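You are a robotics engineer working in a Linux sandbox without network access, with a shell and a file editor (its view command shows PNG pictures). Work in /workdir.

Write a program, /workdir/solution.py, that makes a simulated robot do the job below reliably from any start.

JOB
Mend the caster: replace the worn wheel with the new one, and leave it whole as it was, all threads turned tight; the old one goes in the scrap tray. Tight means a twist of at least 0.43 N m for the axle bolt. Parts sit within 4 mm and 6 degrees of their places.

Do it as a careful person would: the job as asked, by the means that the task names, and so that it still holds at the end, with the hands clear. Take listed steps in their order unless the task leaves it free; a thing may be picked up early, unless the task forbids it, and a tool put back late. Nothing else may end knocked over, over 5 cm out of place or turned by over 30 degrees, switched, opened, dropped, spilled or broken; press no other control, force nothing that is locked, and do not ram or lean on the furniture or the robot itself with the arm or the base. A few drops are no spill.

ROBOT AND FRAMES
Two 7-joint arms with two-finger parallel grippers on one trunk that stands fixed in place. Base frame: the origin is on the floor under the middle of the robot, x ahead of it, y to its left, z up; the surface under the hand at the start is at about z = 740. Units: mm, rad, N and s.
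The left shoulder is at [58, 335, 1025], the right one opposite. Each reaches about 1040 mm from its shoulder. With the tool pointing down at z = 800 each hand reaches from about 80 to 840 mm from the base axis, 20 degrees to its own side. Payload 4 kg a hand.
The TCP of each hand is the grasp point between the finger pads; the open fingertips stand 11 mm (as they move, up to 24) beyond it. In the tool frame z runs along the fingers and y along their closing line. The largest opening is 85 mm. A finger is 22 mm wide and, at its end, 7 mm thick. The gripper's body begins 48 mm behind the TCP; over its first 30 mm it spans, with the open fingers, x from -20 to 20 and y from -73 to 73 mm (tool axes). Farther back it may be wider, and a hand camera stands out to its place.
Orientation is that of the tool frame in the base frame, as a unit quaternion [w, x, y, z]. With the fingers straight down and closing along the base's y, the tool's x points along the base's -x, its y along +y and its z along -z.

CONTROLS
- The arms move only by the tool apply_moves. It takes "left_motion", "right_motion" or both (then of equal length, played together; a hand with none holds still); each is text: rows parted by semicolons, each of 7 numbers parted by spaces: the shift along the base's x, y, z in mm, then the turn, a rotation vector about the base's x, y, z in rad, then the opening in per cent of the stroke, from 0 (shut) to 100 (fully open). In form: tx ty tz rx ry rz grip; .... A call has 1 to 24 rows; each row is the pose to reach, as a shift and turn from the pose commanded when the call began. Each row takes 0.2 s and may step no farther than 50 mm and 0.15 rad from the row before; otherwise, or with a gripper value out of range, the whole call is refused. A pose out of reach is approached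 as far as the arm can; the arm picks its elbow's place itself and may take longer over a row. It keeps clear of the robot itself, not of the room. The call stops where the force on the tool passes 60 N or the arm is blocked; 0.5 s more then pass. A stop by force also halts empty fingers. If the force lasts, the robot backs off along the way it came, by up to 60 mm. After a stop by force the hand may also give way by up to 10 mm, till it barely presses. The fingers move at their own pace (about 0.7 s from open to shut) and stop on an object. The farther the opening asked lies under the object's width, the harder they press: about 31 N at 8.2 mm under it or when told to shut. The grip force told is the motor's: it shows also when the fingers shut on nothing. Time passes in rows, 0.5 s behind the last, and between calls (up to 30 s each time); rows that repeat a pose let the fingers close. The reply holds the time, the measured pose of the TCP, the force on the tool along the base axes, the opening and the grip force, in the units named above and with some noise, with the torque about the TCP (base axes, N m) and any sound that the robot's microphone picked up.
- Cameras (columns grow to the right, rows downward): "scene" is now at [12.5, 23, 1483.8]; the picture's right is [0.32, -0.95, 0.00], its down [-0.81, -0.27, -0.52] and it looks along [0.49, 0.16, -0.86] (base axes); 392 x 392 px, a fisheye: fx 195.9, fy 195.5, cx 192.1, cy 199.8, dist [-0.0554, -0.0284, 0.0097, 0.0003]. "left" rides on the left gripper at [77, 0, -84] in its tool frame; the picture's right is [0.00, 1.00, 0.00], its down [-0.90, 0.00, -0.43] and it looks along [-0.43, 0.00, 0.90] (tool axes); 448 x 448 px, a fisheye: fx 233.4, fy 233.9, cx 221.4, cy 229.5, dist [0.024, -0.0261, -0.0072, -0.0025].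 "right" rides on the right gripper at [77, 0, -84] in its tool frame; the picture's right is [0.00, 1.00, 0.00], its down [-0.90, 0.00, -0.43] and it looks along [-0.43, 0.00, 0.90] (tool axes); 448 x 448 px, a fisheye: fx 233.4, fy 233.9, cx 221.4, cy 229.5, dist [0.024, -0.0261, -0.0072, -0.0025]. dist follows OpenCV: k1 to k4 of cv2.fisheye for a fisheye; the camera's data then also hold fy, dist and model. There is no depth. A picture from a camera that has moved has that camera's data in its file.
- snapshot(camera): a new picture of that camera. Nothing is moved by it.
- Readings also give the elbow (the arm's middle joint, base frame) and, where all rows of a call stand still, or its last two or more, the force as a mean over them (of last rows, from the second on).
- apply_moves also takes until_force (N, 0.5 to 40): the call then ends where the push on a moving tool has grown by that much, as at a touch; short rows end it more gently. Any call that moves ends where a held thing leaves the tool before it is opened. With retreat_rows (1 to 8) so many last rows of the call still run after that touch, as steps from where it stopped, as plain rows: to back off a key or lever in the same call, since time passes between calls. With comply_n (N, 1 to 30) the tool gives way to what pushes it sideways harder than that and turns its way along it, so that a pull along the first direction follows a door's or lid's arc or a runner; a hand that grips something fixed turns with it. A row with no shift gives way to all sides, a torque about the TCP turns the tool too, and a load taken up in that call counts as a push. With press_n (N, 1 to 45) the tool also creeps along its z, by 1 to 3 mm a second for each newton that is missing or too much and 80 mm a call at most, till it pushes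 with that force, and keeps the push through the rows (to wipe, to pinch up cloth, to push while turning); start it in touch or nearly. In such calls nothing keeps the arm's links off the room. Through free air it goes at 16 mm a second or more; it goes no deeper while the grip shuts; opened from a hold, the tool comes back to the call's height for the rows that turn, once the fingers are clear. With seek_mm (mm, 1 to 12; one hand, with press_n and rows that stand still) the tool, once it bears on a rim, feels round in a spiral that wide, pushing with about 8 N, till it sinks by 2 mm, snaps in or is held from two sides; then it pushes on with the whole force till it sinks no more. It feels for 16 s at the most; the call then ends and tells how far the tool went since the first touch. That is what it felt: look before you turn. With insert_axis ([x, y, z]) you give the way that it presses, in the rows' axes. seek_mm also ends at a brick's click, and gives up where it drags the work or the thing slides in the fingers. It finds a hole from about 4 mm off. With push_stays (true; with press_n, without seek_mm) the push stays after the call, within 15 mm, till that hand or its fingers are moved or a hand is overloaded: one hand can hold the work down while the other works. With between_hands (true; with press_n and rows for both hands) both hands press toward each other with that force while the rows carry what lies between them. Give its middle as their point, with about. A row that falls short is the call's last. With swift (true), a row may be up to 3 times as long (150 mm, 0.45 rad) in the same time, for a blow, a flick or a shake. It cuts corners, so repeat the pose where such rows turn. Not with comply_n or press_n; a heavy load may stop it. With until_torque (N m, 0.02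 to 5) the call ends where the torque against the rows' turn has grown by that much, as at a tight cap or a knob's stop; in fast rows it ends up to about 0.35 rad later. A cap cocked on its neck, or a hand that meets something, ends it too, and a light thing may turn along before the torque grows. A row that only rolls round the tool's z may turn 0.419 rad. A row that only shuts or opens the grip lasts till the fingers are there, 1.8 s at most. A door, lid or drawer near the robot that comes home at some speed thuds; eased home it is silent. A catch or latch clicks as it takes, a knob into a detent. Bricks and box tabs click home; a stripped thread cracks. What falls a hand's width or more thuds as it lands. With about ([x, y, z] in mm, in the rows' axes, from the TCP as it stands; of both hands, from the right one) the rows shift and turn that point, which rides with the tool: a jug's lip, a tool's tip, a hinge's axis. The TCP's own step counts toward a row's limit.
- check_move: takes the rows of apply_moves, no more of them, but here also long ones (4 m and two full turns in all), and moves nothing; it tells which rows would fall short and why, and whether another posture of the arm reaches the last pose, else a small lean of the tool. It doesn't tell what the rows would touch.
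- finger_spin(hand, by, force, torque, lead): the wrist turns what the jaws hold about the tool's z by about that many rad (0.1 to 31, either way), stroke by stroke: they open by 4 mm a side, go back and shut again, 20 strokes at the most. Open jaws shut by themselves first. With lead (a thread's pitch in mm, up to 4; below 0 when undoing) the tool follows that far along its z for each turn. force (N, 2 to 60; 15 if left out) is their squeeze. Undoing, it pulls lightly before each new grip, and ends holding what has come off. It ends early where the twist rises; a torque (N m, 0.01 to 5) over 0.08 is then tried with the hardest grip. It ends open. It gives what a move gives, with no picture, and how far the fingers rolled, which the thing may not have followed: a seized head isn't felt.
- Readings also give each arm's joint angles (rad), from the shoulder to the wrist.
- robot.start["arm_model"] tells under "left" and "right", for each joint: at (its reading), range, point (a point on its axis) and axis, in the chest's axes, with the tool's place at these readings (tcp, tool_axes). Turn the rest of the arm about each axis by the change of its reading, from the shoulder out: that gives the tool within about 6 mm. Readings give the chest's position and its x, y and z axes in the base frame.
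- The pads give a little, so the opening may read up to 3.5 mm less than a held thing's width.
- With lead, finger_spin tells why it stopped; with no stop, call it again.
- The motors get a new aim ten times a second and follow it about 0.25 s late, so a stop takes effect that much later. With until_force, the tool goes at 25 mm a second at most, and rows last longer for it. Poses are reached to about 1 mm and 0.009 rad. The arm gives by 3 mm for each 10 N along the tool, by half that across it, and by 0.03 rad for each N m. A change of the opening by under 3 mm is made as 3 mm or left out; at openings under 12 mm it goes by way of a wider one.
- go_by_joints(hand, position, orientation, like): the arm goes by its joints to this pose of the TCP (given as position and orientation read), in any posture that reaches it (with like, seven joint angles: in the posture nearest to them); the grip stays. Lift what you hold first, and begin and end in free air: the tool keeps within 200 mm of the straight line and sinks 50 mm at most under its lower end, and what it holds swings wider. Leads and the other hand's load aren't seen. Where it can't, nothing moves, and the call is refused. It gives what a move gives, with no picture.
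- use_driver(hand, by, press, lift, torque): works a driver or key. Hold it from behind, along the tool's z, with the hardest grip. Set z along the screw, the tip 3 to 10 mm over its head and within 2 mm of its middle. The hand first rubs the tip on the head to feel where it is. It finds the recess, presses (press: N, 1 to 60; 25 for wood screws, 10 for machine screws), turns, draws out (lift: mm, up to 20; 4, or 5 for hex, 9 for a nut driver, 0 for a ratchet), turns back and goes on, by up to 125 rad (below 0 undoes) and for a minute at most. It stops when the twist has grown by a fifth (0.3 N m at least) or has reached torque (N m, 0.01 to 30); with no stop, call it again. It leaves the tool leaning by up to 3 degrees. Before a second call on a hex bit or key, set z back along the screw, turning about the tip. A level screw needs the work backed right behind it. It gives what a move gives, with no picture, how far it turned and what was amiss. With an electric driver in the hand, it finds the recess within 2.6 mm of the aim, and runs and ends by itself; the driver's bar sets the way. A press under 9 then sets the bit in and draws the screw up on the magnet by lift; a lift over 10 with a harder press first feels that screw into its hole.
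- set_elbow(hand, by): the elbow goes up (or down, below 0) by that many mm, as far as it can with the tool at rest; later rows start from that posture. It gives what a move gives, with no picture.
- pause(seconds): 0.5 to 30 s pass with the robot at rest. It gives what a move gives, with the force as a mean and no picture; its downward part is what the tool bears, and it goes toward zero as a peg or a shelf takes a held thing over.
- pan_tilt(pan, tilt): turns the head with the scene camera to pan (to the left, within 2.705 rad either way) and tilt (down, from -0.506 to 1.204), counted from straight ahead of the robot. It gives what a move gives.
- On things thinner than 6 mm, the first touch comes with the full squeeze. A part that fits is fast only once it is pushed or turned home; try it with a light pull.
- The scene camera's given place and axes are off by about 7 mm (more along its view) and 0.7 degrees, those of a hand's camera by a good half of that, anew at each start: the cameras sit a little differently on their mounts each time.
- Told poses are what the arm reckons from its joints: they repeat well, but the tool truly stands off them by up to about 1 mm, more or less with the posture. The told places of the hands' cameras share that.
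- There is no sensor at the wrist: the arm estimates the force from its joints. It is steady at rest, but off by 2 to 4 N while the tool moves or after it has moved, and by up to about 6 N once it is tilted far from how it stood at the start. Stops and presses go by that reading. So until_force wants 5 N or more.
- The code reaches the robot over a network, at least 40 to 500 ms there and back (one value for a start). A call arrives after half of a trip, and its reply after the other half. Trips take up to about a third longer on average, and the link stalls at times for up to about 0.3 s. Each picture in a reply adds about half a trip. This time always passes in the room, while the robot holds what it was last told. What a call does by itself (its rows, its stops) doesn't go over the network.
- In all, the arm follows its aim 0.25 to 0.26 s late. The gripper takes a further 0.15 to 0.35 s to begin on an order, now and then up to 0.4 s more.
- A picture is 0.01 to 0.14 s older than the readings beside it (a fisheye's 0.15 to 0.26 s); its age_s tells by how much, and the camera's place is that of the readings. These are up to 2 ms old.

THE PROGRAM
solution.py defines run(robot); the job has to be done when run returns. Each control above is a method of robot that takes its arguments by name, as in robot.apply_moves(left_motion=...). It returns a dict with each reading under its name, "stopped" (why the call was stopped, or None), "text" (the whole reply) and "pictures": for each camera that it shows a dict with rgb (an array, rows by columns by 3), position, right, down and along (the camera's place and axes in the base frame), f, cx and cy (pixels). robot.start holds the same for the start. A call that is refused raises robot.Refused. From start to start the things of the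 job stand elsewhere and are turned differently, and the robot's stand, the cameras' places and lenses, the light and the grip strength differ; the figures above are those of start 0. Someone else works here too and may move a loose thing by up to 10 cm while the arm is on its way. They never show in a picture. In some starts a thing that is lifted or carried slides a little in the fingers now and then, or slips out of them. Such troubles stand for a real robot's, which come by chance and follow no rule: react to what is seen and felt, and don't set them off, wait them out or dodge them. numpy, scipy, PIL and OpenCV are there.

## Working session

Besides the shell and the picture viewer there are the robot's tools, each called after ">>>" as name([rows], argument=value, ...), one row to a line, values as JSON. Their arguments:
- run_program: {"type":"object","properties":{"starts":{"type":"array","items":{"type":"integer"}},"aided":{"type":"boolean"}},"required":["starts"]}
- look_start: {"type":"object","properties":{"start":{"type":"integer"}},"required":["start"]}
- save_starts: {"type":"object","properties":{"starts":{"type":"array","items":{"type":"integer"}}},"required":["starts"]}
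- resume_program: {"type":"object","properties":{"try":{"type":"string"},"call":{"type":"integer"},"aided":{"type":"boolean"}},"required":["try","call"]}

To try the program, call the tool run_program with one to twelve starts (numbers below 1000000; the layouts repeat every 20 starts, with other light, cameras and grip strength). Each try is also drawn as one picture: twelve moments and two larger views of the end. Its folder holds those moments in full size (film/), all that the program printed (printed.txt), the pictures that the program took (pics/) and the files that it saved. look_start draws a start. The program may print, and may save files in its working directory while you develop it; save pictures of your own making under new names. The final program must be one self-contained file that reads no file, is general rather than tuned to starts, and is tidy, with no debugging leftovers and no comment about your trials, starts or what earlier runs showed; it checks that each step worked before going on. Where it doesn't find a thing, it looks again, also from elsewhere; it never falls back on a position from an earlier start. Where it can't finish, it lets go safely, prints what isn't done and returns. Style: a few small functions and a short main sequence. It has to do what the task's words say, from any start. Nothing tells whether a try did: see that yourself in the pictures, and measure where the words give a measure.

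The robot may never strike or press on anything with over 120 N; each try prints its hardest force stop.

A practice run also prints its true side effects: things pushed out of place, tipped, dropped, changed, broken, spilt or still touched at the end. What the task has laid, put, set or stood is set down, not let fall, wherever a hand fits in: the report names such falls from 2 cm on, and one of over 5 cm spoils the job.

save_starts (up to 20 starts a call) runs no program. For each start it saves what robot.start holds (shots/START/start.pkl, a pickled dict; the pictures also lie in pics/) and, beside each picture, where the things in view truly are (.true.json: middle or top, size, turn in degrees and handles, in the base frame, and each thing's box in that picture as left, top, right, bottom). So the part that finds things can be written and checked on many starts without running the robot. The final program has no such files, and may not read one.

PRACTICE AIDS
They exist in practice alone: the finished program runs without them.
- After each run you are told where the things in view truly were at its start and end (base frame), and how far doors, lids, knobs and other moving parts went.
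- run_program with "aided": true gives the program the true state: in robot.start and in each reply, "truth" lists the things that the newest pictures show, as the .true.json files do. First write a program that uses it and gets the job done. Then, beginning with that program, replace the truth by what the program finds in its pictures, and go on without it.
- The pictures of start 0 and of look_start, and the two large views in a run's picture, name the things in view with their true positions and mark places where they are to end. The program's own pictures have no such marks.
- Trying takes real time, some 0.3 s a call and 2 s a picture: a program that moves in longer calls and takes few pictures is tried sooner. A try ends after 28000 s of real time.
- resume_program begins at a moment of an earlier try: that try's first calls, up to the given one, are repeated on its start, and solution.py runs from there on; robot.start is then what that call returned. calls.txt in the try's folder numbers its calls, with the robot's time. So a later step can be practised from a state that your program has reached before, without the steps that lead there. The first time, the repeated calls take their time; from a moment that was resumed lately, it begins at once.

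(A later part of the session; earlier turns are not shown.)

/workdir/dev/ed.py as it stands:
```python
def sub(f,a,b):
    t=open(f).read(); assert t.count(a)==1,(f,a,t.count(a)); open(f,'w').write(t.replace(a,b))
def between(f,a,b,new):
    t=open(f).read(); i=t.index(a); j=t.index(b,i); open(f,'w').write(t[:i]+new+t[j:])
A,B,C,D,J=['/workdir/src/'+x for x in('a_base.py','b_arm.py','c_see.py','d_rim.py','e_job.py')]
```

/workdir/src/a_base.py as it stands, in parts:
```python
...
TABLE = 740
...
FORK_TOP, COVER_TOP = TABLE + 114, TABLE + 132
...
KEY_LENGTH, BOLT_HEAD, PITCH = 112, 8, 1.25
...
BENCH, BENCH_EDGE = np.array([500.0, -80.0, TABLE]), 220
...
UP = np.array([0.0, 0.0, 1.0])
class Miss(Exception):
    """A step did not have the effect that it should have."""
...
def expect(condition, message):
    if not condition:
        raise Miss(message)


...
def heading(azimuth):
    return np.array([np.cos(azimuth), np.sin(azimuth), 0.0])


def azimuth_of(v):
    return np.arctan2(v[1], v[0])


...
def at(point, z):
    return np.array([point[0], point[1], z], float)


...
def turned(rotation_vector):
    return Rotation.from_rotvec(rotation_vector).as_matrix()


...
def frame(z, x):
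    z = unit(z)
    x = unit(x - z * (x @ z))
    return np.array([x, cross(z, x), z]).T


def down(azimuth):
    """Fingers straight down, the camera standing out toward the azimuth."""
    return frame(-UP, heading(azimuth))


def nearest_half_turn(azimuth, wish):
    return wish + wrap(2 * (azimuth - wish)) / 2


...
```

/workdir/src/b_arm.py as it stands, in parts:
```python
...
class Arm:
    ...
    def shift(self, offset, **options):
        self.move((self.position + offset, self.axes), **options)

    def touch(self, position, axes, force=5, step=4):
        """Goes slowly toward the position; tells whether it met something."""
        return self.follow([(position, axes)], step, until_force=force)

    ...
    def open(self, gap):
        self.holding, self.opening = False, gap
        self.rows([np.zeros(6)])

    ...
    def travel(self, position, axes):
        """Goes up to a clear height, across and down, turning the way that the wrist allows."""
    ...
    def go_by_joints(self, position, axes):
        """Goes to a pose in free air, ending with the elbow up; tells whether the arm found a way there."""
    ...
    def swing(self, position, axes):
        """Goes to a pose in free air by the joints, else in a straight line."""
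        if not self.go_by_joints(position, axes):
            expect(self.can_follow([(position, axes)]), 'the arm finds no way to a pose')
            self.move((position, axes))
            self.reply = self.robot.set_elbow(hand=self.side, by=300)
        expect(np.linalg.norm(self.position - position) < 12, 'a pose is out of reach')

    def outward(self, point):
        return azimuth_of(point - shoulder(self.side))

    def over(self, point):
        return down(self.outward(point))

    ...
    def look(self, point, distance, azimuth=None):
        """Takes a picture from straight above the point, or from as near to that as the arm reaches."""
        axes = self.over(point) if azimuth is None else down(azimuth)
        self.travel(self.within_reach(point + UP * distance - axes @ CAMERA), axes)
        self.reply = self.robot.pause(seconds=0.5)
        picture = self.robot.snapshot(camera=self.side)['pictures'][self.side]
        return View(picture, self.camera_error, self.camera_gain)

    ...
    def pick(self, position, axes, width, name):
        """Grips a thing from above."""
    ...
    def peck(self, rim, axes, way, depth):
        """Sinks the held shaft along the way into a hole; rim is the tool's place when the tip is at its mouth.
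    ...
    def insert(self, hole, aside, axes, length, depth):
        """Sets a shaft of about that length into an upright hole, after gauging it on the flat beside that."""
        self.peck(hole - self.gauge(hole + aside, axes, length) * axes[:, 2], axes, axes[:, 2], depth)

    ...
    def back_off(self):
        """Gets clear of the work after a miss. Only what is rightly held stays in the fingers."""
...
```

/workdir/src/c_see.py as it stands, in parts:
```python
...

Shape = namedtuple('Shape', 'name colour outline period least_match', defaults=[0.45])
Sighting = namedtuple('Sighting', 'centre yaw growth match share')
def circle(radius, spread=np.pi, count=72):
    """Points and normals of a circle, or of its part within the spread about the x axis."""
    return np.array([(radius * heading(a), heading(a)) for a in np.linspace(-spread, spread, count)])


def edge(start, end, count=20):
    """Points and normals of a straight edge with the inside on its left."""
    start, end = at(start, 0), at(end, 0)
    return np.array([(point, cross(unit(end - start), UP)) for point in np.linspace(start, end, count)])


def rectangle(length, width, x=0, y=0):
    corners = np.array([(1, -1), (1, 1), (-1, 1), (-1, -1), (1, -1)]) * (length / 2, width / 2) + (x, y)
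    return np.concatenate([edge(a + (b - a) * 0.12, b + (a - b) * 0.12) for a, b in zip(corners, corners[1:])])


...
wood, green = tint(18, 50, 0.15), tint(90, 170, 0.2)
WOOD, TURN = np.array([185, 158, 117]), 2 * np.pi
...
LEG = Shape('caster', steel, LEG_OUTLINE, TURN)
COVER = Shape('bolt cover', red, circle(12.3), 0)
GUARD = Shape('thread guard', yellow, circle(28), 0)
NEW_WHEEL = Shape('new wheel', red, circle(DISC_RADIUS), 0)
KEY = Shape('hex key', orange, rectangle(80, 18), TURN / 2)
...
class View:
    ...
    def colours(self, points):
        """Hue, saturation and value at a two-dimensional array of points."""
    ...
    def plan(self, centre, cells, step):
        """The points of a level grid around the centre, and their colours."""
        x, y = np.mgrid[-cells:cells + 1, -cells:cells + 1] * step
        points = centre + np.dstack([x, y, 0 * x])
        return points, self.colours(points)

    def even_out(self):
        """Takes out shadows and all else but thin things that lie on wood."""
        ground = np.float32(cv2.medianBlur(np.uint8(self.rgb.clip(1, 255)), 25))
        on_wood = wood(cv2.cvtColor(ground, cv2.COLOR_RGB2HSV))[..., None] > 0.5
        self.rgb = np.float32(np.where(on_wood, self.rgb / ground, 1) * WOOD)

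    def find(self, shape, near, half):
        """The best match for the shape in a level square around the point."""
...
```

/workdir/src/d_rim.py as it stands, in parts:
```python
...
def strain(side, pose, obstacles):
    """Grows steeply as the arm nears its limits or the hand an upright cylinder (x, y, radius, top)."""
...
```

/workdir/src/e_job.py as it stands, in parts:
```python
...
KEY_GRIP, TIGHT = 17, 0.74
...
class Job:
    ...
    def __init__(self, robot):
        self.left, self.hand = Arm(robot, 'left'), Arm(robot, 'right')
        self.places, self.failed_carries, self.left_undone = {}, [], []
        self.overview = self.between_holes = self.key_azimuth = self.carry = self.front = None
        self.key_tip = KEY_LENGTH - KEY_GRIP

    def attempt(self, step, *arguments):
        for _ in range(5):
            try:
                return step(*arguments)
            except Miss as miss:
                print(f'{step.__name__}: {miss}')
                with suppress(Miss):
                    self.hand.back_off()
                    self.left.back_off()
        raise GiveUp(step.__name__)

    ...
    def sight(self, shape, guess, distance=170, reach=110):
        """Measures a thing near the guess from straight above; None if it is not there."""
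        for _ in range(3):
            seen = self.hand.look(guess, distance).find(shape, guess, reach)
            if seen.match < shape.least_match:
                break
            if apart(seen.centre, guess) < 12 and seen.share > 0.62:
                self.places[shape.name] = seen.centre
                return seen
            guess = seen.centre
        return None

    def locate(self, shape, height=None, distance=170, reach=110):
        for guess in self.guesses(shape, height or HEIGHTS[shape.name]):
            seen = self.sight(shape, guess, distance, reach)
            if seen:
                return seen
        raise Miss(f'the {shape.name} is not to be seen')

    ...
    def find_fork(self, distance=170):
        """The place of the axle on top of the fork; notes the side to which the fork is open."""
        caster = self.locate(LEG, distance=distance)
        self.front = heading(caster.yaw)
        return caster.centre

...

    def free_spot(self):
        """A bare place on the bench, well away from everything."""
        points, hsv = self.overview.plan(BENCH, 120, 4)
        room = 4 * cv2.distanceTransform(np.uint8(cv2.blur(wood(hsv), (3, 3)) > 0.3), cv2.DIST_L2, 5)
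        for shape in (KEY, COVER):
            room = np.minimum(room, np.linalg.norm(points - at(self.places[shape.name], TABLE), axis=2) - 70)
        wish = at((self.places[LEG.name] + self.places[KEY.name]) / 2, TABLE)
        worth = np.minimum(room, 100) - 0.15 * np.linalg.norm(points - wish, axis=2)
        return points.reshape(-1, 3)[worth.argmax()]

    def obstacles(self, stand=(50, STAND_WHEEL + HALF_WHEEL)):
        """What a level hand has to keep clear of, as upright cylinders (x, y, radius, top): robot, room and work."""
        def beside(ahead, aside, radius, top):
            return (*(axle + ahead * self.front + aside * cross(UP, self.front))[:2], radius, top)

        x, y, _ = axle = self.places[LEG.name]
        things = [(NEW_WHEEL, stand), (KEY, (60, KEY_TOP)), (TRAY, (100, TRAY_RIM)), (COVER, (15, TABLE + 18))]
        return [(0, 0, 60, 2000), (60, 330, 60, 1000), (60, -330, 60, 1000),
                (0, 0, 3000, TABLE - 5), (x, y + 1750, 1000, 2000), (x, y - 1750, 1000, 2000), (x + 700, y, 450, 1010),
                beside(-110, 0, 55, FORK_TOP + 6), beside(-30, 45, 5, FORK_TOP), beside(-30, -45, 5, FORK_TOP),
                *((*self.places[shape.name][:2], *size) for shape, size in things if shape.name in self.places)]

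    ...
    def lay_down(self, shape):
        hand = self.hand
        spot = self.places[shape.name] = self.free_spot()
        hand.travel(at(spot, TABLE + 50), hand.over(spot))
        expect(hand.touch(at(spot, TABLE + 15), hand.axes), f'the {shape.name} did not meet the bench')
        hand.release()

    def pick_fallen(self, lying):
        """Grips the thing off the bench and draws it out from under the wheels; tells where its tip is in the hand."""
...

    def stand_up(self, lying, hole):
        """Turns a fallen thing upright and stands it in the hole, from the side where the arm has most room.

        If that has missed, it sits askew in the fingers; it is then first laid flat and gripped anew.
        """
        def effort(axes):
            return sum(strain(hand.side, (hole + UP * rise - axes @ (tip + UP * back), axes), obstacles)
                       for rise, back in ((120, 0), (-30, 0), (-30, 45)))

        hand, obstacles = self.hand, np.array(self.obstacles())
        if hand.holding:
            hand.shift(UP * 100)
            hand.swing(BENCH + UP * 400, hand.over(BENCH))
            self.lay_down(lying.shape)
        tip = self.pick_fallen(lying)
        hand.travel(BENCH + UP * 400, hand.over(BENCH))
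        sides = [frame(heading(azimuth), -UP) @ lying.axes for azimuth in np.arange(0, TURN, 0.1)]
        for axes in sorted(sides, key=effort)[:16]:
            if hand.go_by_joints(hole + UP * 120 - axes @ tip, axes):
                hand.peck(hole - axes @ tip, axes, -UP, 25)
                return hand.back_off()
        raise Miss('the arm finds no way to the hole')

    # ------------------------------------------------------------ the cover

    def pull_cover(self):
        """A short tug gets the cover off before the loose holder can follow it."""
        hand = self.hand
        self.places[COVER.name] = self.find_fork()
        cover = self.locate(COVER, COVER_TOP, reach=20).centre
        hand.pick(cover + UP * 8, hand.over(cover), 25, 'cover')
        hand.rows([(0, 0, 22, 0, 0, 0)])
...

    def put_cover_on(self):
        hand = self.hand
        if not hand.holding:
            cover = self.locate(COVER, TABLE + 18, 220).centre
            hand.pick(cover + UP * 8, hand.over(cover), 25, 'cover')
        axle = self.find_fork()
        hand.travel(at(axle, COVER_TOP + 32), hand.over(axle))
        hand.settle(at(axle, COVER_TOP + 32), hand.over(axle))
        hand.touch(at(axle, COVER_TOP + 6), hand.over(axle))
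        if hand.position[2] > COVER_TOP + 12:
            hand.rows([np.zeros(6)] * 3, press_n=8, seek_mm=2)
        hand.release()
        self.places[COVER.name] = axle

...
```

View /tmp/m.png

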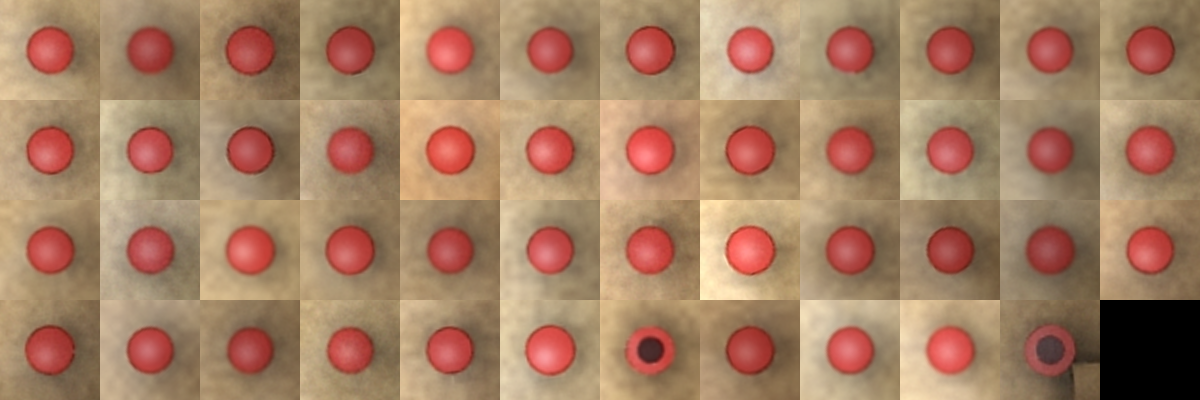

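```bash
cd /workdir && python - <<'E'
import sys,re; sys.path.insert(0,'dev')
from ed import *
sub(C,"Shape = namedtuple('Shape', 'name colour outline period least_match', defaults=[0.45])","Shape = namedtuple('Shape', 'name colour outline period least_match least_share', defaults=[0.45, 0.62])")
sub(C,"GUARD = Shape(","COVER_ON_SIDE = Shape('bolt cover', red, rectangle(18, 24.6), TURN / 2)\nGUARD = Shape(")
sub(C,"    def even_out(self):",'''    def hollow(self, centre):
        """Whether the cover shows its open end, which is much darker in the middle than near the edge."""
        rings = centre + np.array([circle(radius)[:, 0] for radius in (3, 9.5)])
        middle, rim = np.median(self.colours(rings)[..., 2], axis=1)
        return middle < 0.8 * rim

    def even_out(self):''')
sub(J,"seen.share > 0.62:","seen.share >= shape.least_share:")
sub(J,"        for _ in range(5):\n            try:\n                return step(*arguments)","        for self.misses in range(5):\n            try:\n                return step(*arguments)")
sub(J,"        self.key_tip = KEY_LENGTH - KEY_GRIP\n\n    def attempt","        self.key_tip, self.misses = KEY_LENGTH - KEY_GRIP, 0\n\n    def attempt")
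between(J,"    def free_spot(self):","    def obstacles(",'''    def free_spot(self, shape):
        """Chooses a bare place on the bench, well away from everything, for the thing in the hand."""
        points, hsv = self.overview.plan(BENCH, 120, 4)
        room = 4 * cv2.distanceTransform(np.uint8(cv2.blur(wood(hsv), (3, 3)) > 0.3), cv2.DIST_L2, 5)
        for name in {KEY.name, COVER.name} - {shape.name}:
            room = np.minimum(room, np.linalg.norm(points - at(self.places[name], TABLE), axis=2) - 70)
        wish = at((self.places[LEG.name] + self.places[KEY.name]) / 2, TABLE)
        worth = np.minimum(room, 100) - 0.15 * np.linalg.norm(points - wish, axis=2)
        self.places[shape.name] = points.reshape(-1, 3)[worth.argmax()]
        return self.places[shape.name]

''')
sub(J,'''        hand = self.hand
        spot = self.places[shape.name] = self.free_spot()
''','''        hand, spot = self.hand, self.free_spot(shape)
''')
between(J,"    def stand_up(self, lying, hole):","    # ------------------------------------------------------------ the cover",'''    def swing_over(self, place, tip, tilted):
        """Brings the tip of the held thing over the place, the hand tilted so, from the side with most room."""
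        def effort(axes):
            return sum(strain(hand.side, (place + UP * rise - axes @ (tip + UP * back), axes), obstacles)
                       for rise, back in ((120, 0), (-30, 0), (-30, 45)))

        hand, obstacles = self.hand, np.array(self.obstacles())
        hand.travel(BENCH + UP * 400, hand.over(BENCH))
        for axes in sorted((turned(UP * azimuth) @ tilted for azimuth in np.arange(0, TURN, 0.1)), key=effort)[:16]:
            if hand.go_by_joints(place + UP * 120 - axes @ tip, axes):
                return axes
        raise Miss('the arm finds no way to the place')

    def stand_up(self, lying, hole):
        """Stands a fallen thing in the hole. After a miss it is first laid flat, since it may sit askew in the hand."""
        hand = self.hand
        if hand.holding:
            hand.shift(UP * 100)
            hand.swing(BENCH + UP * 400, hand.over(BENCH))
            self.lay_down(lying.shape)
        tip = self.pick_fallen(lying)
        axes = self.swing_over(hole, tip, frame(heading(0), -UP) @ lying.axes)
        hand.peck(hole - axes @ tip, axes, -UP, 25)
        hand.back_off()

''')
between(J,"    def put_cover_on(self):","        axle = self.find_fork()\n        hand.travel(at(axle, COVER_TOP + 32)",'''    def tip_cover(self):
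        """Sets the cover down so far tilted that it settles a quarter turn on; tells which way the fingers pointed."""
        hand, spot = self.hand, self.free_spot(COVER)
        axes = self.swing_over(spot + UP * 45, UP * 15, down(0) @ turned([0, 1.25, 0]))
        hand.shift(-UP * 120)
        expect(hand.touch(at(hand.position, TABLE + 8), axes, step=2), 'the cover did not meet the bench')
        hand.open(45)
        hand.back_off()
        return azimuth_of(axes[:, 2])

    def take_cover(self):
        """Grips the cover on the bench. If it lies on its side or upside down, it is first tipped till it stands."""
        hand, onward = self.hand, 0.0
        for _ in range(5):
            centre = self.locate(COVER._replace(least_share=0), TABLE + 18, 220).centre
            view = hand.look(centre, 170)
            flat, lying = (view.find(shape, centre, 10) for shape in (COVER, COVER_ON_SIDE))
            if lying.share > flat.share:
                hand.pick(lying.centre + UP * 8, down(nearest_half_turn(lying.yaw, onward)), 25, 'cover')
            else:
                hand.pick(flat.centre + UP * 8, down(nearest_half_turn(self.misses, 0) + hand.outward(centre)), 25, 'cover')
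                if not view.hollow(flat.centre):
                    return
            onward = self.tip_cover()
        raise Miss('the cover does not come to stand')

    def put_cover_on(self):
        hand = self.hand
        if not hand.holding:
            self.take_cover()
''')
E
grep -n "== put_cover_on" -A2 runs/081_start3005/log.txt | head -3; grep "== put_cover_on" runs/081_start3005/log.txt; grep "== return_key" runs/081_start3005/log.txt;  awk '$2>826 && $2<850' runs/081_start3005/calls.txt | tr '\n' ';'; grep -h "see bolt cover" runs/081_start3005/log.txt | sed -n 2p; grep -n "" runs/077_start1013/calls.txt | sed -n '333,348p' | tr '\n' ';'
```

```text
328:== put_cover_on 825
329-  #306 828 r  [583.0 -282.3 893.8] F[-2 -0 -0] tz0.46 gap34.0 q7 -0.30   
330-  #308 snap er holder [615 -107 799] y-89 t0; new wheel [561 -108 826] y-69 t0; ead guard [561 -108 834] y-60 t0; axle bolt [560 -108 827] y144 t0; olt cover [672 -302 749] y136 t180; orn wheel [550 170 758] y-49 t0; hex key [639 -451 804] y-94 t3; ool block [658 -443 765] y-93 t0
== put_cover_on 825
== return_key 135
== return_key 803
306 827.8 s apply_moves;307 829.1 s pause;308 829.3 s snapshot;309 830.8 s apply_moves;310 832.0 s pause;311 832.2 s snapshot;312 833.7 s apply_moves;313 835.6 s apply_moves;314 838.1 s apply_moves;315 840.0 s apply_moves;316 843.9 s apply_moves;317 845.1 s pause;318 845.3 s snapshot;319 848.1 s apply_moves;320 849.0 s apply_moves;321 849.9 s apply_moves;    see bolt cover [671.6 -302.8 758.0] y0 g0.0 m1.00 s1.00
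333:333 813.8 s apply_moves;334:334 815.0 s pause;335:335 815.3 s snapshot;336:336 816.3 s apply_moves;337:337 818.2 s apply_moves;338:338 820.7 s apply_moves;339:339 822.0 s apply_moves;340:340 824.0 s apply_moves;341:341 825.2 s pause;342:342 825.4 s snapshot;343:343 826.5 s apply_moves;344:344 828.4 s apply_moves;345:345 831.0 s apply_moves;346:346 832.3 s apply_moves;347:347 833.4 s apply_moves;
```

```bash
cd /workdir && wc -l src/*.py && cat mk.sh ex2.sh && cat src/a_base.py src/b_arm.py
```

```text
  119 src/a_base.py
  241 src/b_arm.py
  167 src/c_see.py
   66 src/d_rim.py
  540 src/e_job.py
 1133 total
cd /workdir; cat src/*.py > solution.py; [ "$1" = final ] || cat dev/wrap.py >> solution.py; python -m pyflakes solution.py 2>/dev/null; python -c "import ast;ast.parse(open('solution.py').read())"; wc -l solution.py
cd /workdir; cat src/*.py $1 dev/wrap.py > solution.py
"""Replaces the worn wheel of a caster.

The right hand does all work from above and all the looking. The wheels are too wide for
the jaws, so they are carried by the rim in a level grip, by whichever arm has room for it.
"""
from collections import namedtuple
from contextlib import suppress

import cv2
import numpy as np
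from scipy.ndimage import gaussian_filter1d
from scipy.optimize import least_squares
from scipy.spatial.transform import Rotation

# Heights in the base frame and sizes of the parts, in mm.
TABLE = 740
TRAY_FLOOR, TRAY_RIM = TABLE + 4, TABLE + 40
BLOCK_TOP, KEY_TOP = TABLE + 50, TABLE + 120
STAND_WHEEL, FORK_WHEEL = TABLE + 69, TABLE + 86
FORK_TOP, COVER_TOP = TABLE + 114, TABLE + 132
HALF_WHEEL, DISC_RADIUS = 14, 38.4
KEY_LENGTH, BOLT_HEAD, PITCH = 112, 8, 1.25
FINGERTIP, WRIST = 22.5, 309.5
BENCH, BENCH_EDGE = np.array([500.0, -80.0, TABLE]), 220
CAMERA = np.array([77.0, 0.0, -84.0])
UP = np.array([0.0, 0.0, 1.0])


class Miss(Exception):
    """A step did not have the effect that it should have."""


class GiveUp(Exception):
    """A step has missed too often."""


def expect(condition, message):
    if not condition:
        raise Miss(message)


# ---------------------------------------------------------------- geometry

def unit(v):
    return v / np.linalg.norm(v)


def heading(azimuth):
    return np.array([np.cos(azimuth), np.sin(azimuth), 0.0])


def azimuth_of(v):
    return np.arctan2(v[1], v[0])


def wrap(angle):
    return (angle + np.pi) % (2 * np.pi) - np.pi


def at(point, z):
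    return np.array([point[0], point[1], z], float)


def apart(a, b):
    return np.hypot(a[0] - b[0], a[1] - b[1])


def cross(a, b):
    return np.array([a[1] * b[2] - a[2] * b[1], a[2] * b[0] - a[0] * b[2], a[0] * b[1] - a[1] * b[0]])


def turned(rotation_vector):
    return Rotation.from_rotvec(rotation_vector).as_matrix()


def step_between(start, end):
    """The shift and the turn that lead from one pose to another."""
    return np.r_[end[0] - start[0], Rotation.from_matrix(end[1] @ start[1].T).as_rotvec()]


def frame(z, x):
    z = unit(z)
    x = unit(x - z * (x @ z))
    return np.array([x, cross(z, x), z]).T


def down(azimuth):
    """Fingers straight down, the camera standing out toward the azimuth."""
    return frame(-UP, heading(azimuth))


def nearest_half_turn(azimuth, wish):
    return wish + wrap(2 * (azimuth - wish)) / 2


def shoulder(side):
    return np.array([60.0, 330.0 if side == 'left' else -330.0, 1025.0])


def euler_zyz(m):
    return np.arctan2(m[1, 2], m[0, 2]), np.arccos(np.clip(m[2, 2], -1, 1)), np.arctan2(m[2, 1], -m[2, 0])


def posture(side, position, axes):
    """Joint angles, elbow and wrist for a tool pose, with the elbow at its highest."""
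    upper, fore = 420.8, 314.4
    wrist = position - WRIST * axes[:, 2]
    line = unit(wrist - shoulder(side))
    span = np.clip(np.linalg.norm(wrist - shoulder(side)), 120, upper + fore - 0.1)
    along = (upper ** 2 - fore ** 2 + span ** 2) / (2 * span)
    arm = along * line + np.sqrt(upper ** 2 - along ** 2) * unit(UP - line * line[2])
    forearm = span * line - arm
    a1, a2, a3 = euler_zyz(frame(arm, forearm))
    a5, a6, a7 = euler_zyz(frame(forearm, -arm).T @ axes * [-1, -1, 1])
    s = 1 if side == 'left' else -1
    joints = np.array([-s * a1, a2, s * a3, np.arccos(unit(arm) @ unit(forearm)), s * a5, a6, s * a7])
    return joints, shoulder(side) + arm, wrist


# ---------------------------------------------------------------- moving

class Arm:
    """One arm, with its newest readings."""

    def __init__(self, robot, side):
        self.robot, self.side, self.reply = robot, side, robot.start
        self.opening = self.read('finger_gap')
        self.holding = False
        self.camera_error, self.camera_gain = np.zeros(6), np.ones(3)

    def read(self, name):
        return self.reply[f'{self.side}_{name}']

    @property
    def position(self):
        return np.array(self.read('position'), float)

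    @property
    def axes(self):
        return Rotation.from_quat(np.roll(self.read('orientation'), -1)).as_matrix()

    def motion(self, steps):
        grip = min(100.0, self.opening / 0.85)
        return {f'{self.side}_motion': '; '.join(' '.join(f'{v:.4f}' for v in (*step, grip)) for step in steps)}

    def rows(self, steps, **options):
        """Plays rows of shift and turn; tells whether the call was stopped."""
        self.reply = self.robot.apply_moves(**self.motion(steps), **options)
        if self.holding:
            self.holding = self.read('finger_gap') > 4 and 'left the tool' not in (self.reply['stopped'] or '')
            expect(self.holding, 'it slipped out of the fingers')
        return bool(self.reply['stopped'])

    def can_follow(self, poses):
        steps = [step_between((self.position, self.axes), pose) for pose in poses]
        return 'fall short' not in self.robot.check_move(**self.motion(steps))['text']

    def follow(self, poses, step=45, **options):
        """Goes through the poses in straight lines; tells whether it was stopped on the way."""
        path = [(self.position, self.axes)]
        for pose in poses:
            (start, start_axes), (shift, turn) = path[-1], np.split(step_between(path[-1], pose), 2)
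            count = int(max(np.linalg.norm(shift) / step, np.linalg.norm(turn) / 0.14)) + 1
            path += [(start + shift * t, turned(turn * t) @ start_axes) for t in np.arange(1, count + 1) / count]
        for first in range(0, len(path) - 1, 24):
            if self.rows([step_between(path[first], pose) for pose in path[first + 1:first + 25]], **options):
                return True
        return False

    def move(self, *poses, step=45, **options):
        stopped = self.follow(poses, step, **options)
        expect(not stopped, 'the hand met something on its way')
        expect(np.linalg.norm(self.position - poses[-1][0]) < 12, 'a pose is out of reach')

    def settle(self, position, axes):
        """Takes out what is left of the error in the pose."""
        for _ in range(2):
            if np.linalg.norm(self.position - position) > 0.8:
                self.move((position, axes))

    def shift(self, offset, **options):
        self.move((self.position + offset, self.axes), **options)

    def touch(self, position, axes, force=5, step=4):
        """Goes slowly toward the position; tells whether it met something."""
        return self.follow([(position, axes)], step, until_force=force)

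    def roll(self, angle, step=0.4, **options):
        """Turns about the vertical, the fingers pointing down."""
        turns = np.linspace(0, angle, int(abs(angle) / step) + 2)[1:]
        return self.rows([(0, 0, 0, 0, 0, turn) for turn in turns], **options)

    def open(self, gap):
        self.holding, self.opening = False, gap
        self.rows([np.zeros(6)])

    def grasp(self, width, name):
        self.open(0)
        self.holding = abs(self.read('finger_gap') - width) < 4
        expect(self.holding, f'the fingers did not get hold of the {name}')

    def overreach(self, position):
        """How much too far out the position lies for a hand that points down."""
        wrist = position + UP * WRIST - shoulder(self.side)
        return max(np.hypot(*wrist[:2]) - np.sqrt(720 ** 2 - wrist[2] ** 2), 0)

    def within_reach(self, position):
        return position - heading(self.outward(position)) * self.overreach(position)

    def upright(self, position):
        """The fingers down, but tilted outward as far as it takes to reach the position."""
        return self.over(position) @ turned([0, self.overreach(position) / WRIST, 0])

    def travel(self, position, axes):
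        """Goes up to a clear height, across and down, turning the way that the wrist allows."""
        height = max(TABLE + (222 if self.holding else 185), position[2])
        start = self.within_reach(at(self.position, max(self.position[2], height)))
        end = self.within_reach(at(position, height))
        middle = (start + end) / 2
        twists = [wrap(azimuth_of(a[:, 0]) - self.outward(p)) for p, a in ((start, self.axes), (end, axes))]
        halfway = [(middle, down(self.outward(middle) + np.mean(twists)))] if max(np.abs(twists)) > 1 else []
        self.move((start, self.axes), *halfway, (end, axes), (position, axes))

    def go_by_joints(self, position, axes):
        """Goes to a pose in free air, ending with the elbow up; tells whether the arm found a way there."""
        try:
            self.reply = self.robot.go_by_joints(
                hand=self.side, position=position.tolist(),
                orientation=np.roll(Rotation.from_matrix(axes).as_quat(), 1).tolist(),
                like=posture(self.side, position, axes)[0].tolist())
        except self.robot.Refused:
            return False
        return True

    def swing(self, position, axes):
        """Goes to a pose in free air by the joints, else in a straight line."""
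        if not self.go_by_joints(position, axes):
            expect(self.can_follow([(position, axes)]), 'the arm finds no way to a pose')
            self.move((position, axes))
            self.reply = self.robot.set_elbow(hand=self.side, by=300)
        expect(np.linalg.norm(self.position - position) < 12, 'a pose is out of reach')

    def outward(self, point):
        return azimuth_of(point - shoulder(self.side))

    def over(self, point):
        return down(self.outward(point))

    def park(self):
        position = shoulder(self.side) * [1, 1.42, 1] + [320, 0, 150]
        self.swing(position, self.over(position))

    def look(self, point, distance, azimuth=None):
        """Takes a picture from straight above the point, or from as near to that as the arm reaches."""
        axes = self.over(point) if azimuth is None else down(azimuth)
        self.travel(self.within_reach(point + UP * distance - axes @ CAMERA), axes)
        self.reply = self.robot.pause(seconds=0.5)
        picture = self.robot.snapshot(camera=self.side)['pictures'][self.side]
        return View(picture, self.camera_error, self.camera_gain)

    def feel(self, point):
        """Tells how far above the point the shut fingers meet something, and stays there."""
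        self.open(0)
        self.travel(point + UP * (FINGERTIP + 30), self.over(point))
        self.touch(point + UP * (FINGERTIP - 6), self.axes)
        return self.position[2] - FINGERTIP - point[2]

    def pick(self, position, axes, width, name):
        """Grips a thing from above."""
        self.open(width + 18)
        self.travel(position - 35 * axes[:, 2], axes)
        self.settle(position - 35 * axes[:, 2], axes)
        self.touch(position, axes, 8)
        expect(np.linalg.norm(self.position - position) < 4, f'the fingers do not get down to the {name}')
        self.grasp(width, name)

    def draw_out(self, offset):
        """Draws the held thing gently out of its seat."""
        start, axes = self.position, self.axes
        if self.touch(start + offset, axes, 10):
            self.touch(start, axes)
            self.release()
            raise Miss('it sticks in its seat')

    def peck(self, rim, axes, way, depth):
        """Sinks the held shaft along the way into a hole; rim is the tool's place when the tip is at its mouth.

        Where the tip meets the rim instead, it dabs lightly at the spots of a spiral till it finds no hold.
        """
        self.settle(rim - 14 * way, axes)
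        level = -np.inf
        for step in np.diff([0.55 * r * heading(3.55 * r) for r in np.sqrt(range(100))], axis=0):
            if self.position @ way > level + 1.3:
                self.touch(self.position + ((rim - self.position) @ way + depth + 2) * way, axes, step=2)
                level, step = self.position @ way, step + 2.2 * way
            if level > rim @ way + min(depth / 2, 14):
                return self.release()
            dab = [(*(share * step - lift * way), 0, 0, 0) for share, lift in ((0, 5), (1, 5), (1, 2), (1, 0))]
            expect(not self.rows(dab), 'it catches on the rim of its hole')
        raise Miss('it does not go into its hole')

    def gauge(self, spot, axes, length):
        """Rests the held shaft on the spot and tells how far its tip is from the TCP; it may have slid."""
        self.travel(spot - (length + 22) * axes[:, 2], axes)
        expect(self.touch(spot - (length - 38) * axes[:, 2], axes), 'the tip of the shaft met nothing')
        return (spot - self.position) @ axes[:, 2]

    def insert(self, hole, aside, axes, length, depth):
        """Sets a shaft of about that length into an upright hole, after gauging it on the flat beside that."""
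        self.peck(hole - self.gauge(hole + aside, axes, length) * axes[:, 2], axes, axes[:, 2], depth)

    def spin(self, by, lead, calls=4):
        """Runs a bolt with the fingers till it is snug, or till it comes off and is lifted out.

        While it rises, the hand goes down again between calls, so that the head ends deep between the pads.
        """
        start = self.position
        for _ in range(calls):
            self.reply = self.robot.finger_spin(hand=self.side, by=by, lead=lead, force=20)
            self.holding = 'still held' in (self.reply['stopped'] or '')
            self.opening = 0 if self.holding else self.read('finger_gap')
            if self.reply['stopped']:
                break
            if by < 0:
                self.touch(start - UP, self.axes, step=2)
        try:
            if self.holding:
                self.draw_out(UP * 75)
            else:
                self.release()
        finally:
            self.roll(-self.read('joint angles')[6])

    def release(self):
        self.open(self.read('finger_gap') + 16)
        self.shift(-40 * self.axes[:, 2])

    def back_off(self):
        """Gets clear of the work after a miss. Only what is rightly held stays in the fingers."""
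        upright = self.axes[2, 2] < -0.9
        if not self.holding and self.opening == 0:
            self.open(self.read('finger_gap') + 16)
        if self.position[2] < TABLE + 240 and (upright or not self.holding):
            self.follow([(self.position - 40 * self.axes[:, 2], self.axes)], step=20)
        if not upright and not self.holding:
            self.follow([(at(self.position, TABLE + 240), self.axes)])
            self.park()

    def let_go(self):
        """Sets down what it holds, a level hand tilted so as to get low enough, and gets clear."""
        with suppress(Miss, self.robot.Refused):
            if self.holding:
                fingers = self.axes[:, 2]
                self.move((at(self.position, TABLE + 220), frame(fingers - UP * 0.8, self.axes[:, 0])))
                self.touch(at(self.position, TABLE), self.axes)
                self.open(85)
        with suppress(Miss, self.robot.Refused):
            self.back_off()
```

```bash
cd /workdir && cat src/c_see.py src/d_rim.py
```

```text
# ---------------------------------------------------------------- seeing

Shape = namedtuple('Shape', 'name colour outline period least_match least_share', defaults=[0.45, 0.62])
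Sighting = namedtuple('Sighting', 'centre yaw growth match share')


def circle(radius, spread=np.pi, count=72):
    """Points and normals of a circle, or of its part within the spread about the x axis."""
    return np.array([(radius * heading(a), heading(a)) for a in np.linspace(-spread, spread, count)])


def edge(start, end, count=20):
    """Points and normals of a straight edge with the inside on its left."""
    start, end = at(start, 0), at(end, 0)
    return np.array([(point, cross(unit(end - start), UP)) for point in np.linspace(start, end, count)])


def rectangle(length, width, x=0, y=0):
    corners = np.array([(1, -1), (1, 1), (-1, 1), (-1, -1), (1, -1)]) * (length / 2, width / 2) + (x, y)
    return np.concatenate([edge(a + (b - a) * 0.12, b + (a - b) * 0.12) for a, b in zip(corners, corners[1:])])


def tee(head, shaft):
    """A lying key or bolt with its shaft along x, from the length and width of its parts."""
    return np.r_[rectangle(*head, -head[0] / 2)[20:], rectangle(*shaft, shaft[0] / 2)[np.r_[:40, 60:80]]]


def tint(low, high, saturation):
    """A shade that passes one half where a hue between low and high (degrees) is that saturated."""
    def shade(hsv):
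        off = abs((hsv[..., 0] - (low + high) / 2 + 180) % 360 - 180) - (high - low) / 2
        return np.clip(0.5 + np.minimum(-off / 8, (hsv[..., 1] - saturation) * 4), 0, 1) * (hsv[..., 2] > 25)
    return shade


def steel(hsv):
    return np.clip(np.minimum(1.3 - hsv[..., 1] / 0.3, hsv[..., 2] / 100 - 0.6), 0, 1)


def dark(hsv):
    return np.clip(1.5 - hsv[..., 2] / 85, 0, 1)


def drab(hsv):
    return np.clip(2.2 - hsv[..., 1] * hsv[..., 2] / 30, 0, 1)


def orange_or_dark(hsv):
    return np.maximum(orange(hsv), dark(hsv))


red, orange, yellow = tint(-25, 12, 0.25), tint(8, 28, 0.48), tint(41, 75, 0.3)
wood, green = tint(18, 50, 0.15), tint(90, 170, 0.2)
WOOD, TURN = np.array([185, 158, 117]), 2 * np.pi
LEG_OUTLINE = np.r_[circle(22.3, 1.45, 40), edge((0, 22.4), (-56, 28.8)), edge((-56, -28.8), (0, -22.4))]
LEG = Shape('caster', steel, LEG_OUTLINE, TURN)
COVER = Shape('bolt cover', red, circle(12.3), 0)
COVER_ON_SIDE = Shape('bolt cover', red, rectangle(18, 24.6), TURN / 2)
GUARD = Shape('thread guard', yellow, circle(28), 0)
NEW_WHEEL = Shape('new wheel', red, circle(DISC_RADIUS), 0)
KEY = Shape('hex key', orange, rectangle(80, 18), TURN / 2)
BOLT = Shape('axle bolt', steel, circle(6.5), 0)
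BOLT_HOLE = Shape('hole for the bolt', dark, rectangle(9.5, 9.5), TURN / 4)
EMPTY_BLOCK = Shape('tool block', dark, np.r_[rectangle(8.3, 8.3), rectangle(9.5, 9.5, -35, 50)], TURN)
TRAY = Shape('scrap tray', green, rectangle(170, 150), TURN / 2)
SCRAP = Shape('worn wheel', lambda hsv: 1 - green(hsv), circle(49), 0, 0.3)
FALLEN_KEY = Shape('fallen key', orange_or_dark, tee((18, 80), (94, 6)), TURN)
FALLEN_BOLT = Shape('fallen bolt', drab, tee((8, 12), (62, 7)), TURN, 0.6)


class View:
    """A picture and its camera, whose mounting error (shift, turn) and colour cast are taken out."""

    def __init__(self, picture, error, gain=1.0):
        told = np.array([picture['right'], picture['down'], picture['along']]).T
        self.position = picture['position'] + told @ error[:3]
        self.axes = told @ turned(error[3:])
        self.picture, self.rgb = picture, np.float32(picture['rgb'] * gain)

    def colours(self, points):
        """Hue, saturation and value at a two-dimensional array of points."""
        local = (points - self.position) @ self.axes
        radius = np.hypot(local[..., 0], local[..., 1]) + 1e-9
        angle = np.arctan2(radius, local[..., 2])
        scale = np.where(angle < 1.3, angle * np.polyval([*self.picture['dist'][::-1], 1], angle ** 2), 9) / radius
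        u = self.picture['cx'] + self.picture['f'] * scale * local[..., 0]
        v = self.picture['cy'] + self.picture['fy'] * scale * local[..., 1]
        rgb = cv2.remap(self.rgb, np.float32(u), np.float32(v), cv2.INTER_LINEAR)
        return cv2.cvtColor(rgb, cv2.COLOR_RGB2HSV)

    def plan(self, centre, cells, step):
        """The points of a level grid around the centre, and their colours."""
        x, y = np.mgrid[-cells:cells + 1, -cells:cells + 1] * step
        points = centre + np.dstack([x, y, 0 * x])
        return points, self.colours(points)

    def hollow(self, centre):
        """Whether the cover shows its open end, which is much darker in the middle than near the edge."""
        rings = centre + np.array([circle(radius)[:, 0] for radius in (3, 9.5)])
        middle, rim = np.median(self.colours(rings)[..., 2], axis=1)
        return middle < 0.8 * rim

    def even_out(self):
        """Takes out shadows and all else but thin things that lie on wood."""
        ground = np.float32(cv2.medianBlur(np.uint8(self.rgb.clip(1, 255)), 25))
        on_wood = wood(cv2.cvtColor(ground, cv2.COLOR_RGB2HSV))[..., None] > 0.5
        self.rgb = np.float32(np.where(on_wood, self.rgb / ground, 1) * WOOD)

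    def find(self, shape, near, half):
        """The best match for the shape in a level square around the point."""
        if shape.colour is drab:
            self.even_out()
        size = np.linalg.norm(shape.outline[:, 0], axis=1).max() + 4
        step = 1 if half < 150 else 2
        rim = int(size / step)
        points, hsv = self.plan(near, int(half / step) + rim, step)
        shade, best = np.float32(shape.colour(hsv)), (-1, near, 0)
        for yaw in np.arange(0, shape.period + 0.01, 3 / size):
            template = np.zeros((2 * rim + 1, 2 * rim + 1), np.float32)
            for side in (-1, 1):
                spots = (shape.outline[:, 0] + 2.5 * side * shape.outline[:, 1]) @ turned(UP * yaw).T
                np.add.at(template, tuple(np.int32(np.round(spots.T[:2] / step)) + rim), -side / len(spots))
            _, match, _, (j, i) = cv2.minMaxLoc(cv2.matchTemplate(shade, template, cv2.TM_CCORR))
            if match > best[0]:
                best = match, points[i + rim, j + rim], yaw
        return self.fit(shape, *best)

    def fit(self, shape, match, centre, yaw):
        """Lays the outline onto the edges of its colour, and tells the share of it that fits."""
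        growth = 0.0
        for width in (3.5, 2.0, 2.0):
            spokes, normals = (shape.outline[:, i] @ turned(UP * yaw).T for i in range(2))
            offsets = growth + np.arange(-width - 1, width + 1, 0.1)
            shade = shape.colour(self.colours((centre + spokes)[:, None] + offsets[:, None] * normals[:, None]))
            fall = -gaussian_filter1d(shade, 6, axis=1, order=1)[:, 10:-10]
            found, clear = offsets[10 + fall.argmax(1)], fall.max(1) > 0.012
            model = np.c_[normals[:, :2], np.cross(spokes, normals)[:, 2] / 30, np.ones(len(found))]
            change = least_squares(lambda x: np.r_[(model @ x - found)[clear], 0.1 * x], np.zeros(4),
                                   loss='soft_l1', f_scale=0.2).x
            centre, yaw, growth = centre + at(change, 0), yaw + change[2] / 30, change[3]
        return Sighting(centre, yaw, growth, match, np.mean(clear & (abs(model @ change - found) < 1)))


def colour_gain(view):
    """Factors for red, green and blue that give the bench its usual colour."""
    hsv = view.plan(BENCH, 60, 4)[1]
    usual = np.median(hsv[wood(hsv) > 0.5], axis=0).reshape(1, 1, 3)
    return WOOD / cv2.cvtColor(usual, cv2.COLOR_HSV2RGB).ravel()


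def mounting_error(sightings):
    """The camera's error that makes views of the new wheel from several sides agree."""
    def misfit(x):
        radii = []
        for view, seen in sightings:
            true = View(view.picture, x[:6])
            rim = seen.centre + circle(DISC_RADIUS + seen.growth)[::9, 0]
            rays = (rim - view.position) @ view.axes @ true.axes.T
            points = true.position + rays * (seen.centre[2] - true.position[2]) / rays[:, 2:]
            radii += [apart(point, x[6:]) - DISC_RADIUS for point in points]
        return np.r_[radii, x[:3] / 15, x[3:6] * 40]

    result = least_squares(misfit, np.r_[np.zeros(6), sightings[0][1].centre[:2]], x_scale='jac')
    expect(abs(result.fun[:-6]).max() < 1.5, 'the views of the new wheel do not agree')
    return result.x[:6]


# ---------------------------------------------------------------- carrying a wheel by its rim

# The hand as balls (x, y, z, radius in the tool frame), and how far the joints turn.
PAIRS = [(0, 22, -5, 11), (0, 34, -35, 14), (0, 50, -60, 18), (0, 50, -85, 18), (60, 27, -168, 22)]
HAND = np.array([(x, sign * y, z, r) for sign in (-1, 1) for x, y, z, r in PAIRS]
                + [(0, 0, -z, 46) for z in range(110, 290, 35)]
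                + [(0, 0, -310, 55), (80, 0, -88, 24), (62, 0, -120, 18)])
JOINT_RANGE = np.array([9, 2.2, 9, 2.53, 3.05, 2.04, 3.05])


def rim_pose(station, azimuth, flip):
    """The tool's pose for a wheel's centre, the hand's pitch and its distance from the grip."""
    centre, pitch, back = station
    axes = frame(-heading(azimuth) * np.cos(pitch) - UP * np.sin(pitch), flip * cross(UP, heading(azimuth)))
    return centre - (56 + back) * axes[:, 2], axes


def strain(side, pose, obstacles):
    """Grows steeply as the arm nears its limits or the hand an upright cylinder (x, y, radius, top)."""
    joints, _, wrist = posture(side, *pose)
    span = np.linalg.norm(wrist - shoulder(side))
    balls = (pose[0] + HAND[:, :3] @ pose[1].T)[:, None]
    beside = np.linalg.norm(balls[..., :2] - obstacles[:, :2], axis=2) - obstacles[:, 2]
    above = balls[..., 2] - obstacles[:, 3]
    gaps = (np.hypot(beside.clip(0), above.clip(0)) - HAND[:, 3:]).min(0)
    margins = np.r_[gaps, 100 * (JOINT_RANGE - abs(joints)), 725 - span]
    return np.exp(-margins.clip(-200) / 12).sum() + 20 * any(abs(joints) > JOINT_RANGE)


class Carry:
    """The easiest way for an arm to take a wheel through some stations, over a middle one, and on through others."""

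    def __init__(self, arm, first, last, obstacles, failed):
        middle = [tuple(a + (b - a) * t for a, b in zip(first[-1], last[0])) for t in (1 / 3, 2 / 3)]
        azimuths = np.radians(np.arange(70, 311, 5))
        i, j = np.indices((len(azimuths), len(azimuths)))
        self.arm, self.cost = arm, np.inf
        for flip in (-1, 1):
            start, one, two, end = (
                np.array([sum(strain(arm.side, rim_pose(s, a, flip), obstacles) for s in group) for a in azimuths])
                for group in (first, middle[:1], middle[1:], last))
            start += sum(4 * (abs(azimuths - plan.start) < 0.4) for plan in failed if plan.arm is arm)
            costs = start[i] + one[(2 * i + j + 1) // 3] + two[(i + 2 * j + 1) // 3] + end[j] + 0.002 * abs(i - j)
            if costs.min() < self.cost:
                self.cost, self.flip = costs.min(), flip
                self.start, self.end = azimuths[i.flat[costs.argmin()]], azimuths[j.flat[costs.argmin()]]
        self.first = [rim_pose(s, self.start, self.flip) for s in first]
        self.middle = [rim_pose(s, a, self.flip) for s, a in zip(middle, np.linspace(self.start, self.end, 4)[1:])]
        self.last = [rim_pose(s, self.end, self.flip) for s in last]

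    def take(self, name):
        """Comes down in front of the wheel and grips its rim."""
        above, before, grip = self.first[:3]
        self.arm.open(46)
        self.arm.swing(*above)
        expect(self.arm.can_follow(self.first + self.middle + self.last), f'the way for the {name} is out of reach')
        self.arm.move(before, step=30)
        self.arm.settle(*before)
        expect(not self.arm.touch(*grip, 8), f'the fingers met something before the {name}')
        self.arm.grasp(2 * HALF_WHEEL - 1, name)

    def droops(self):
        """A wheel that rolls down between the pads forces them apart."""
        return self.arm.read('finger_gap') > 2 * HALF_WHEEL - 1.1
```

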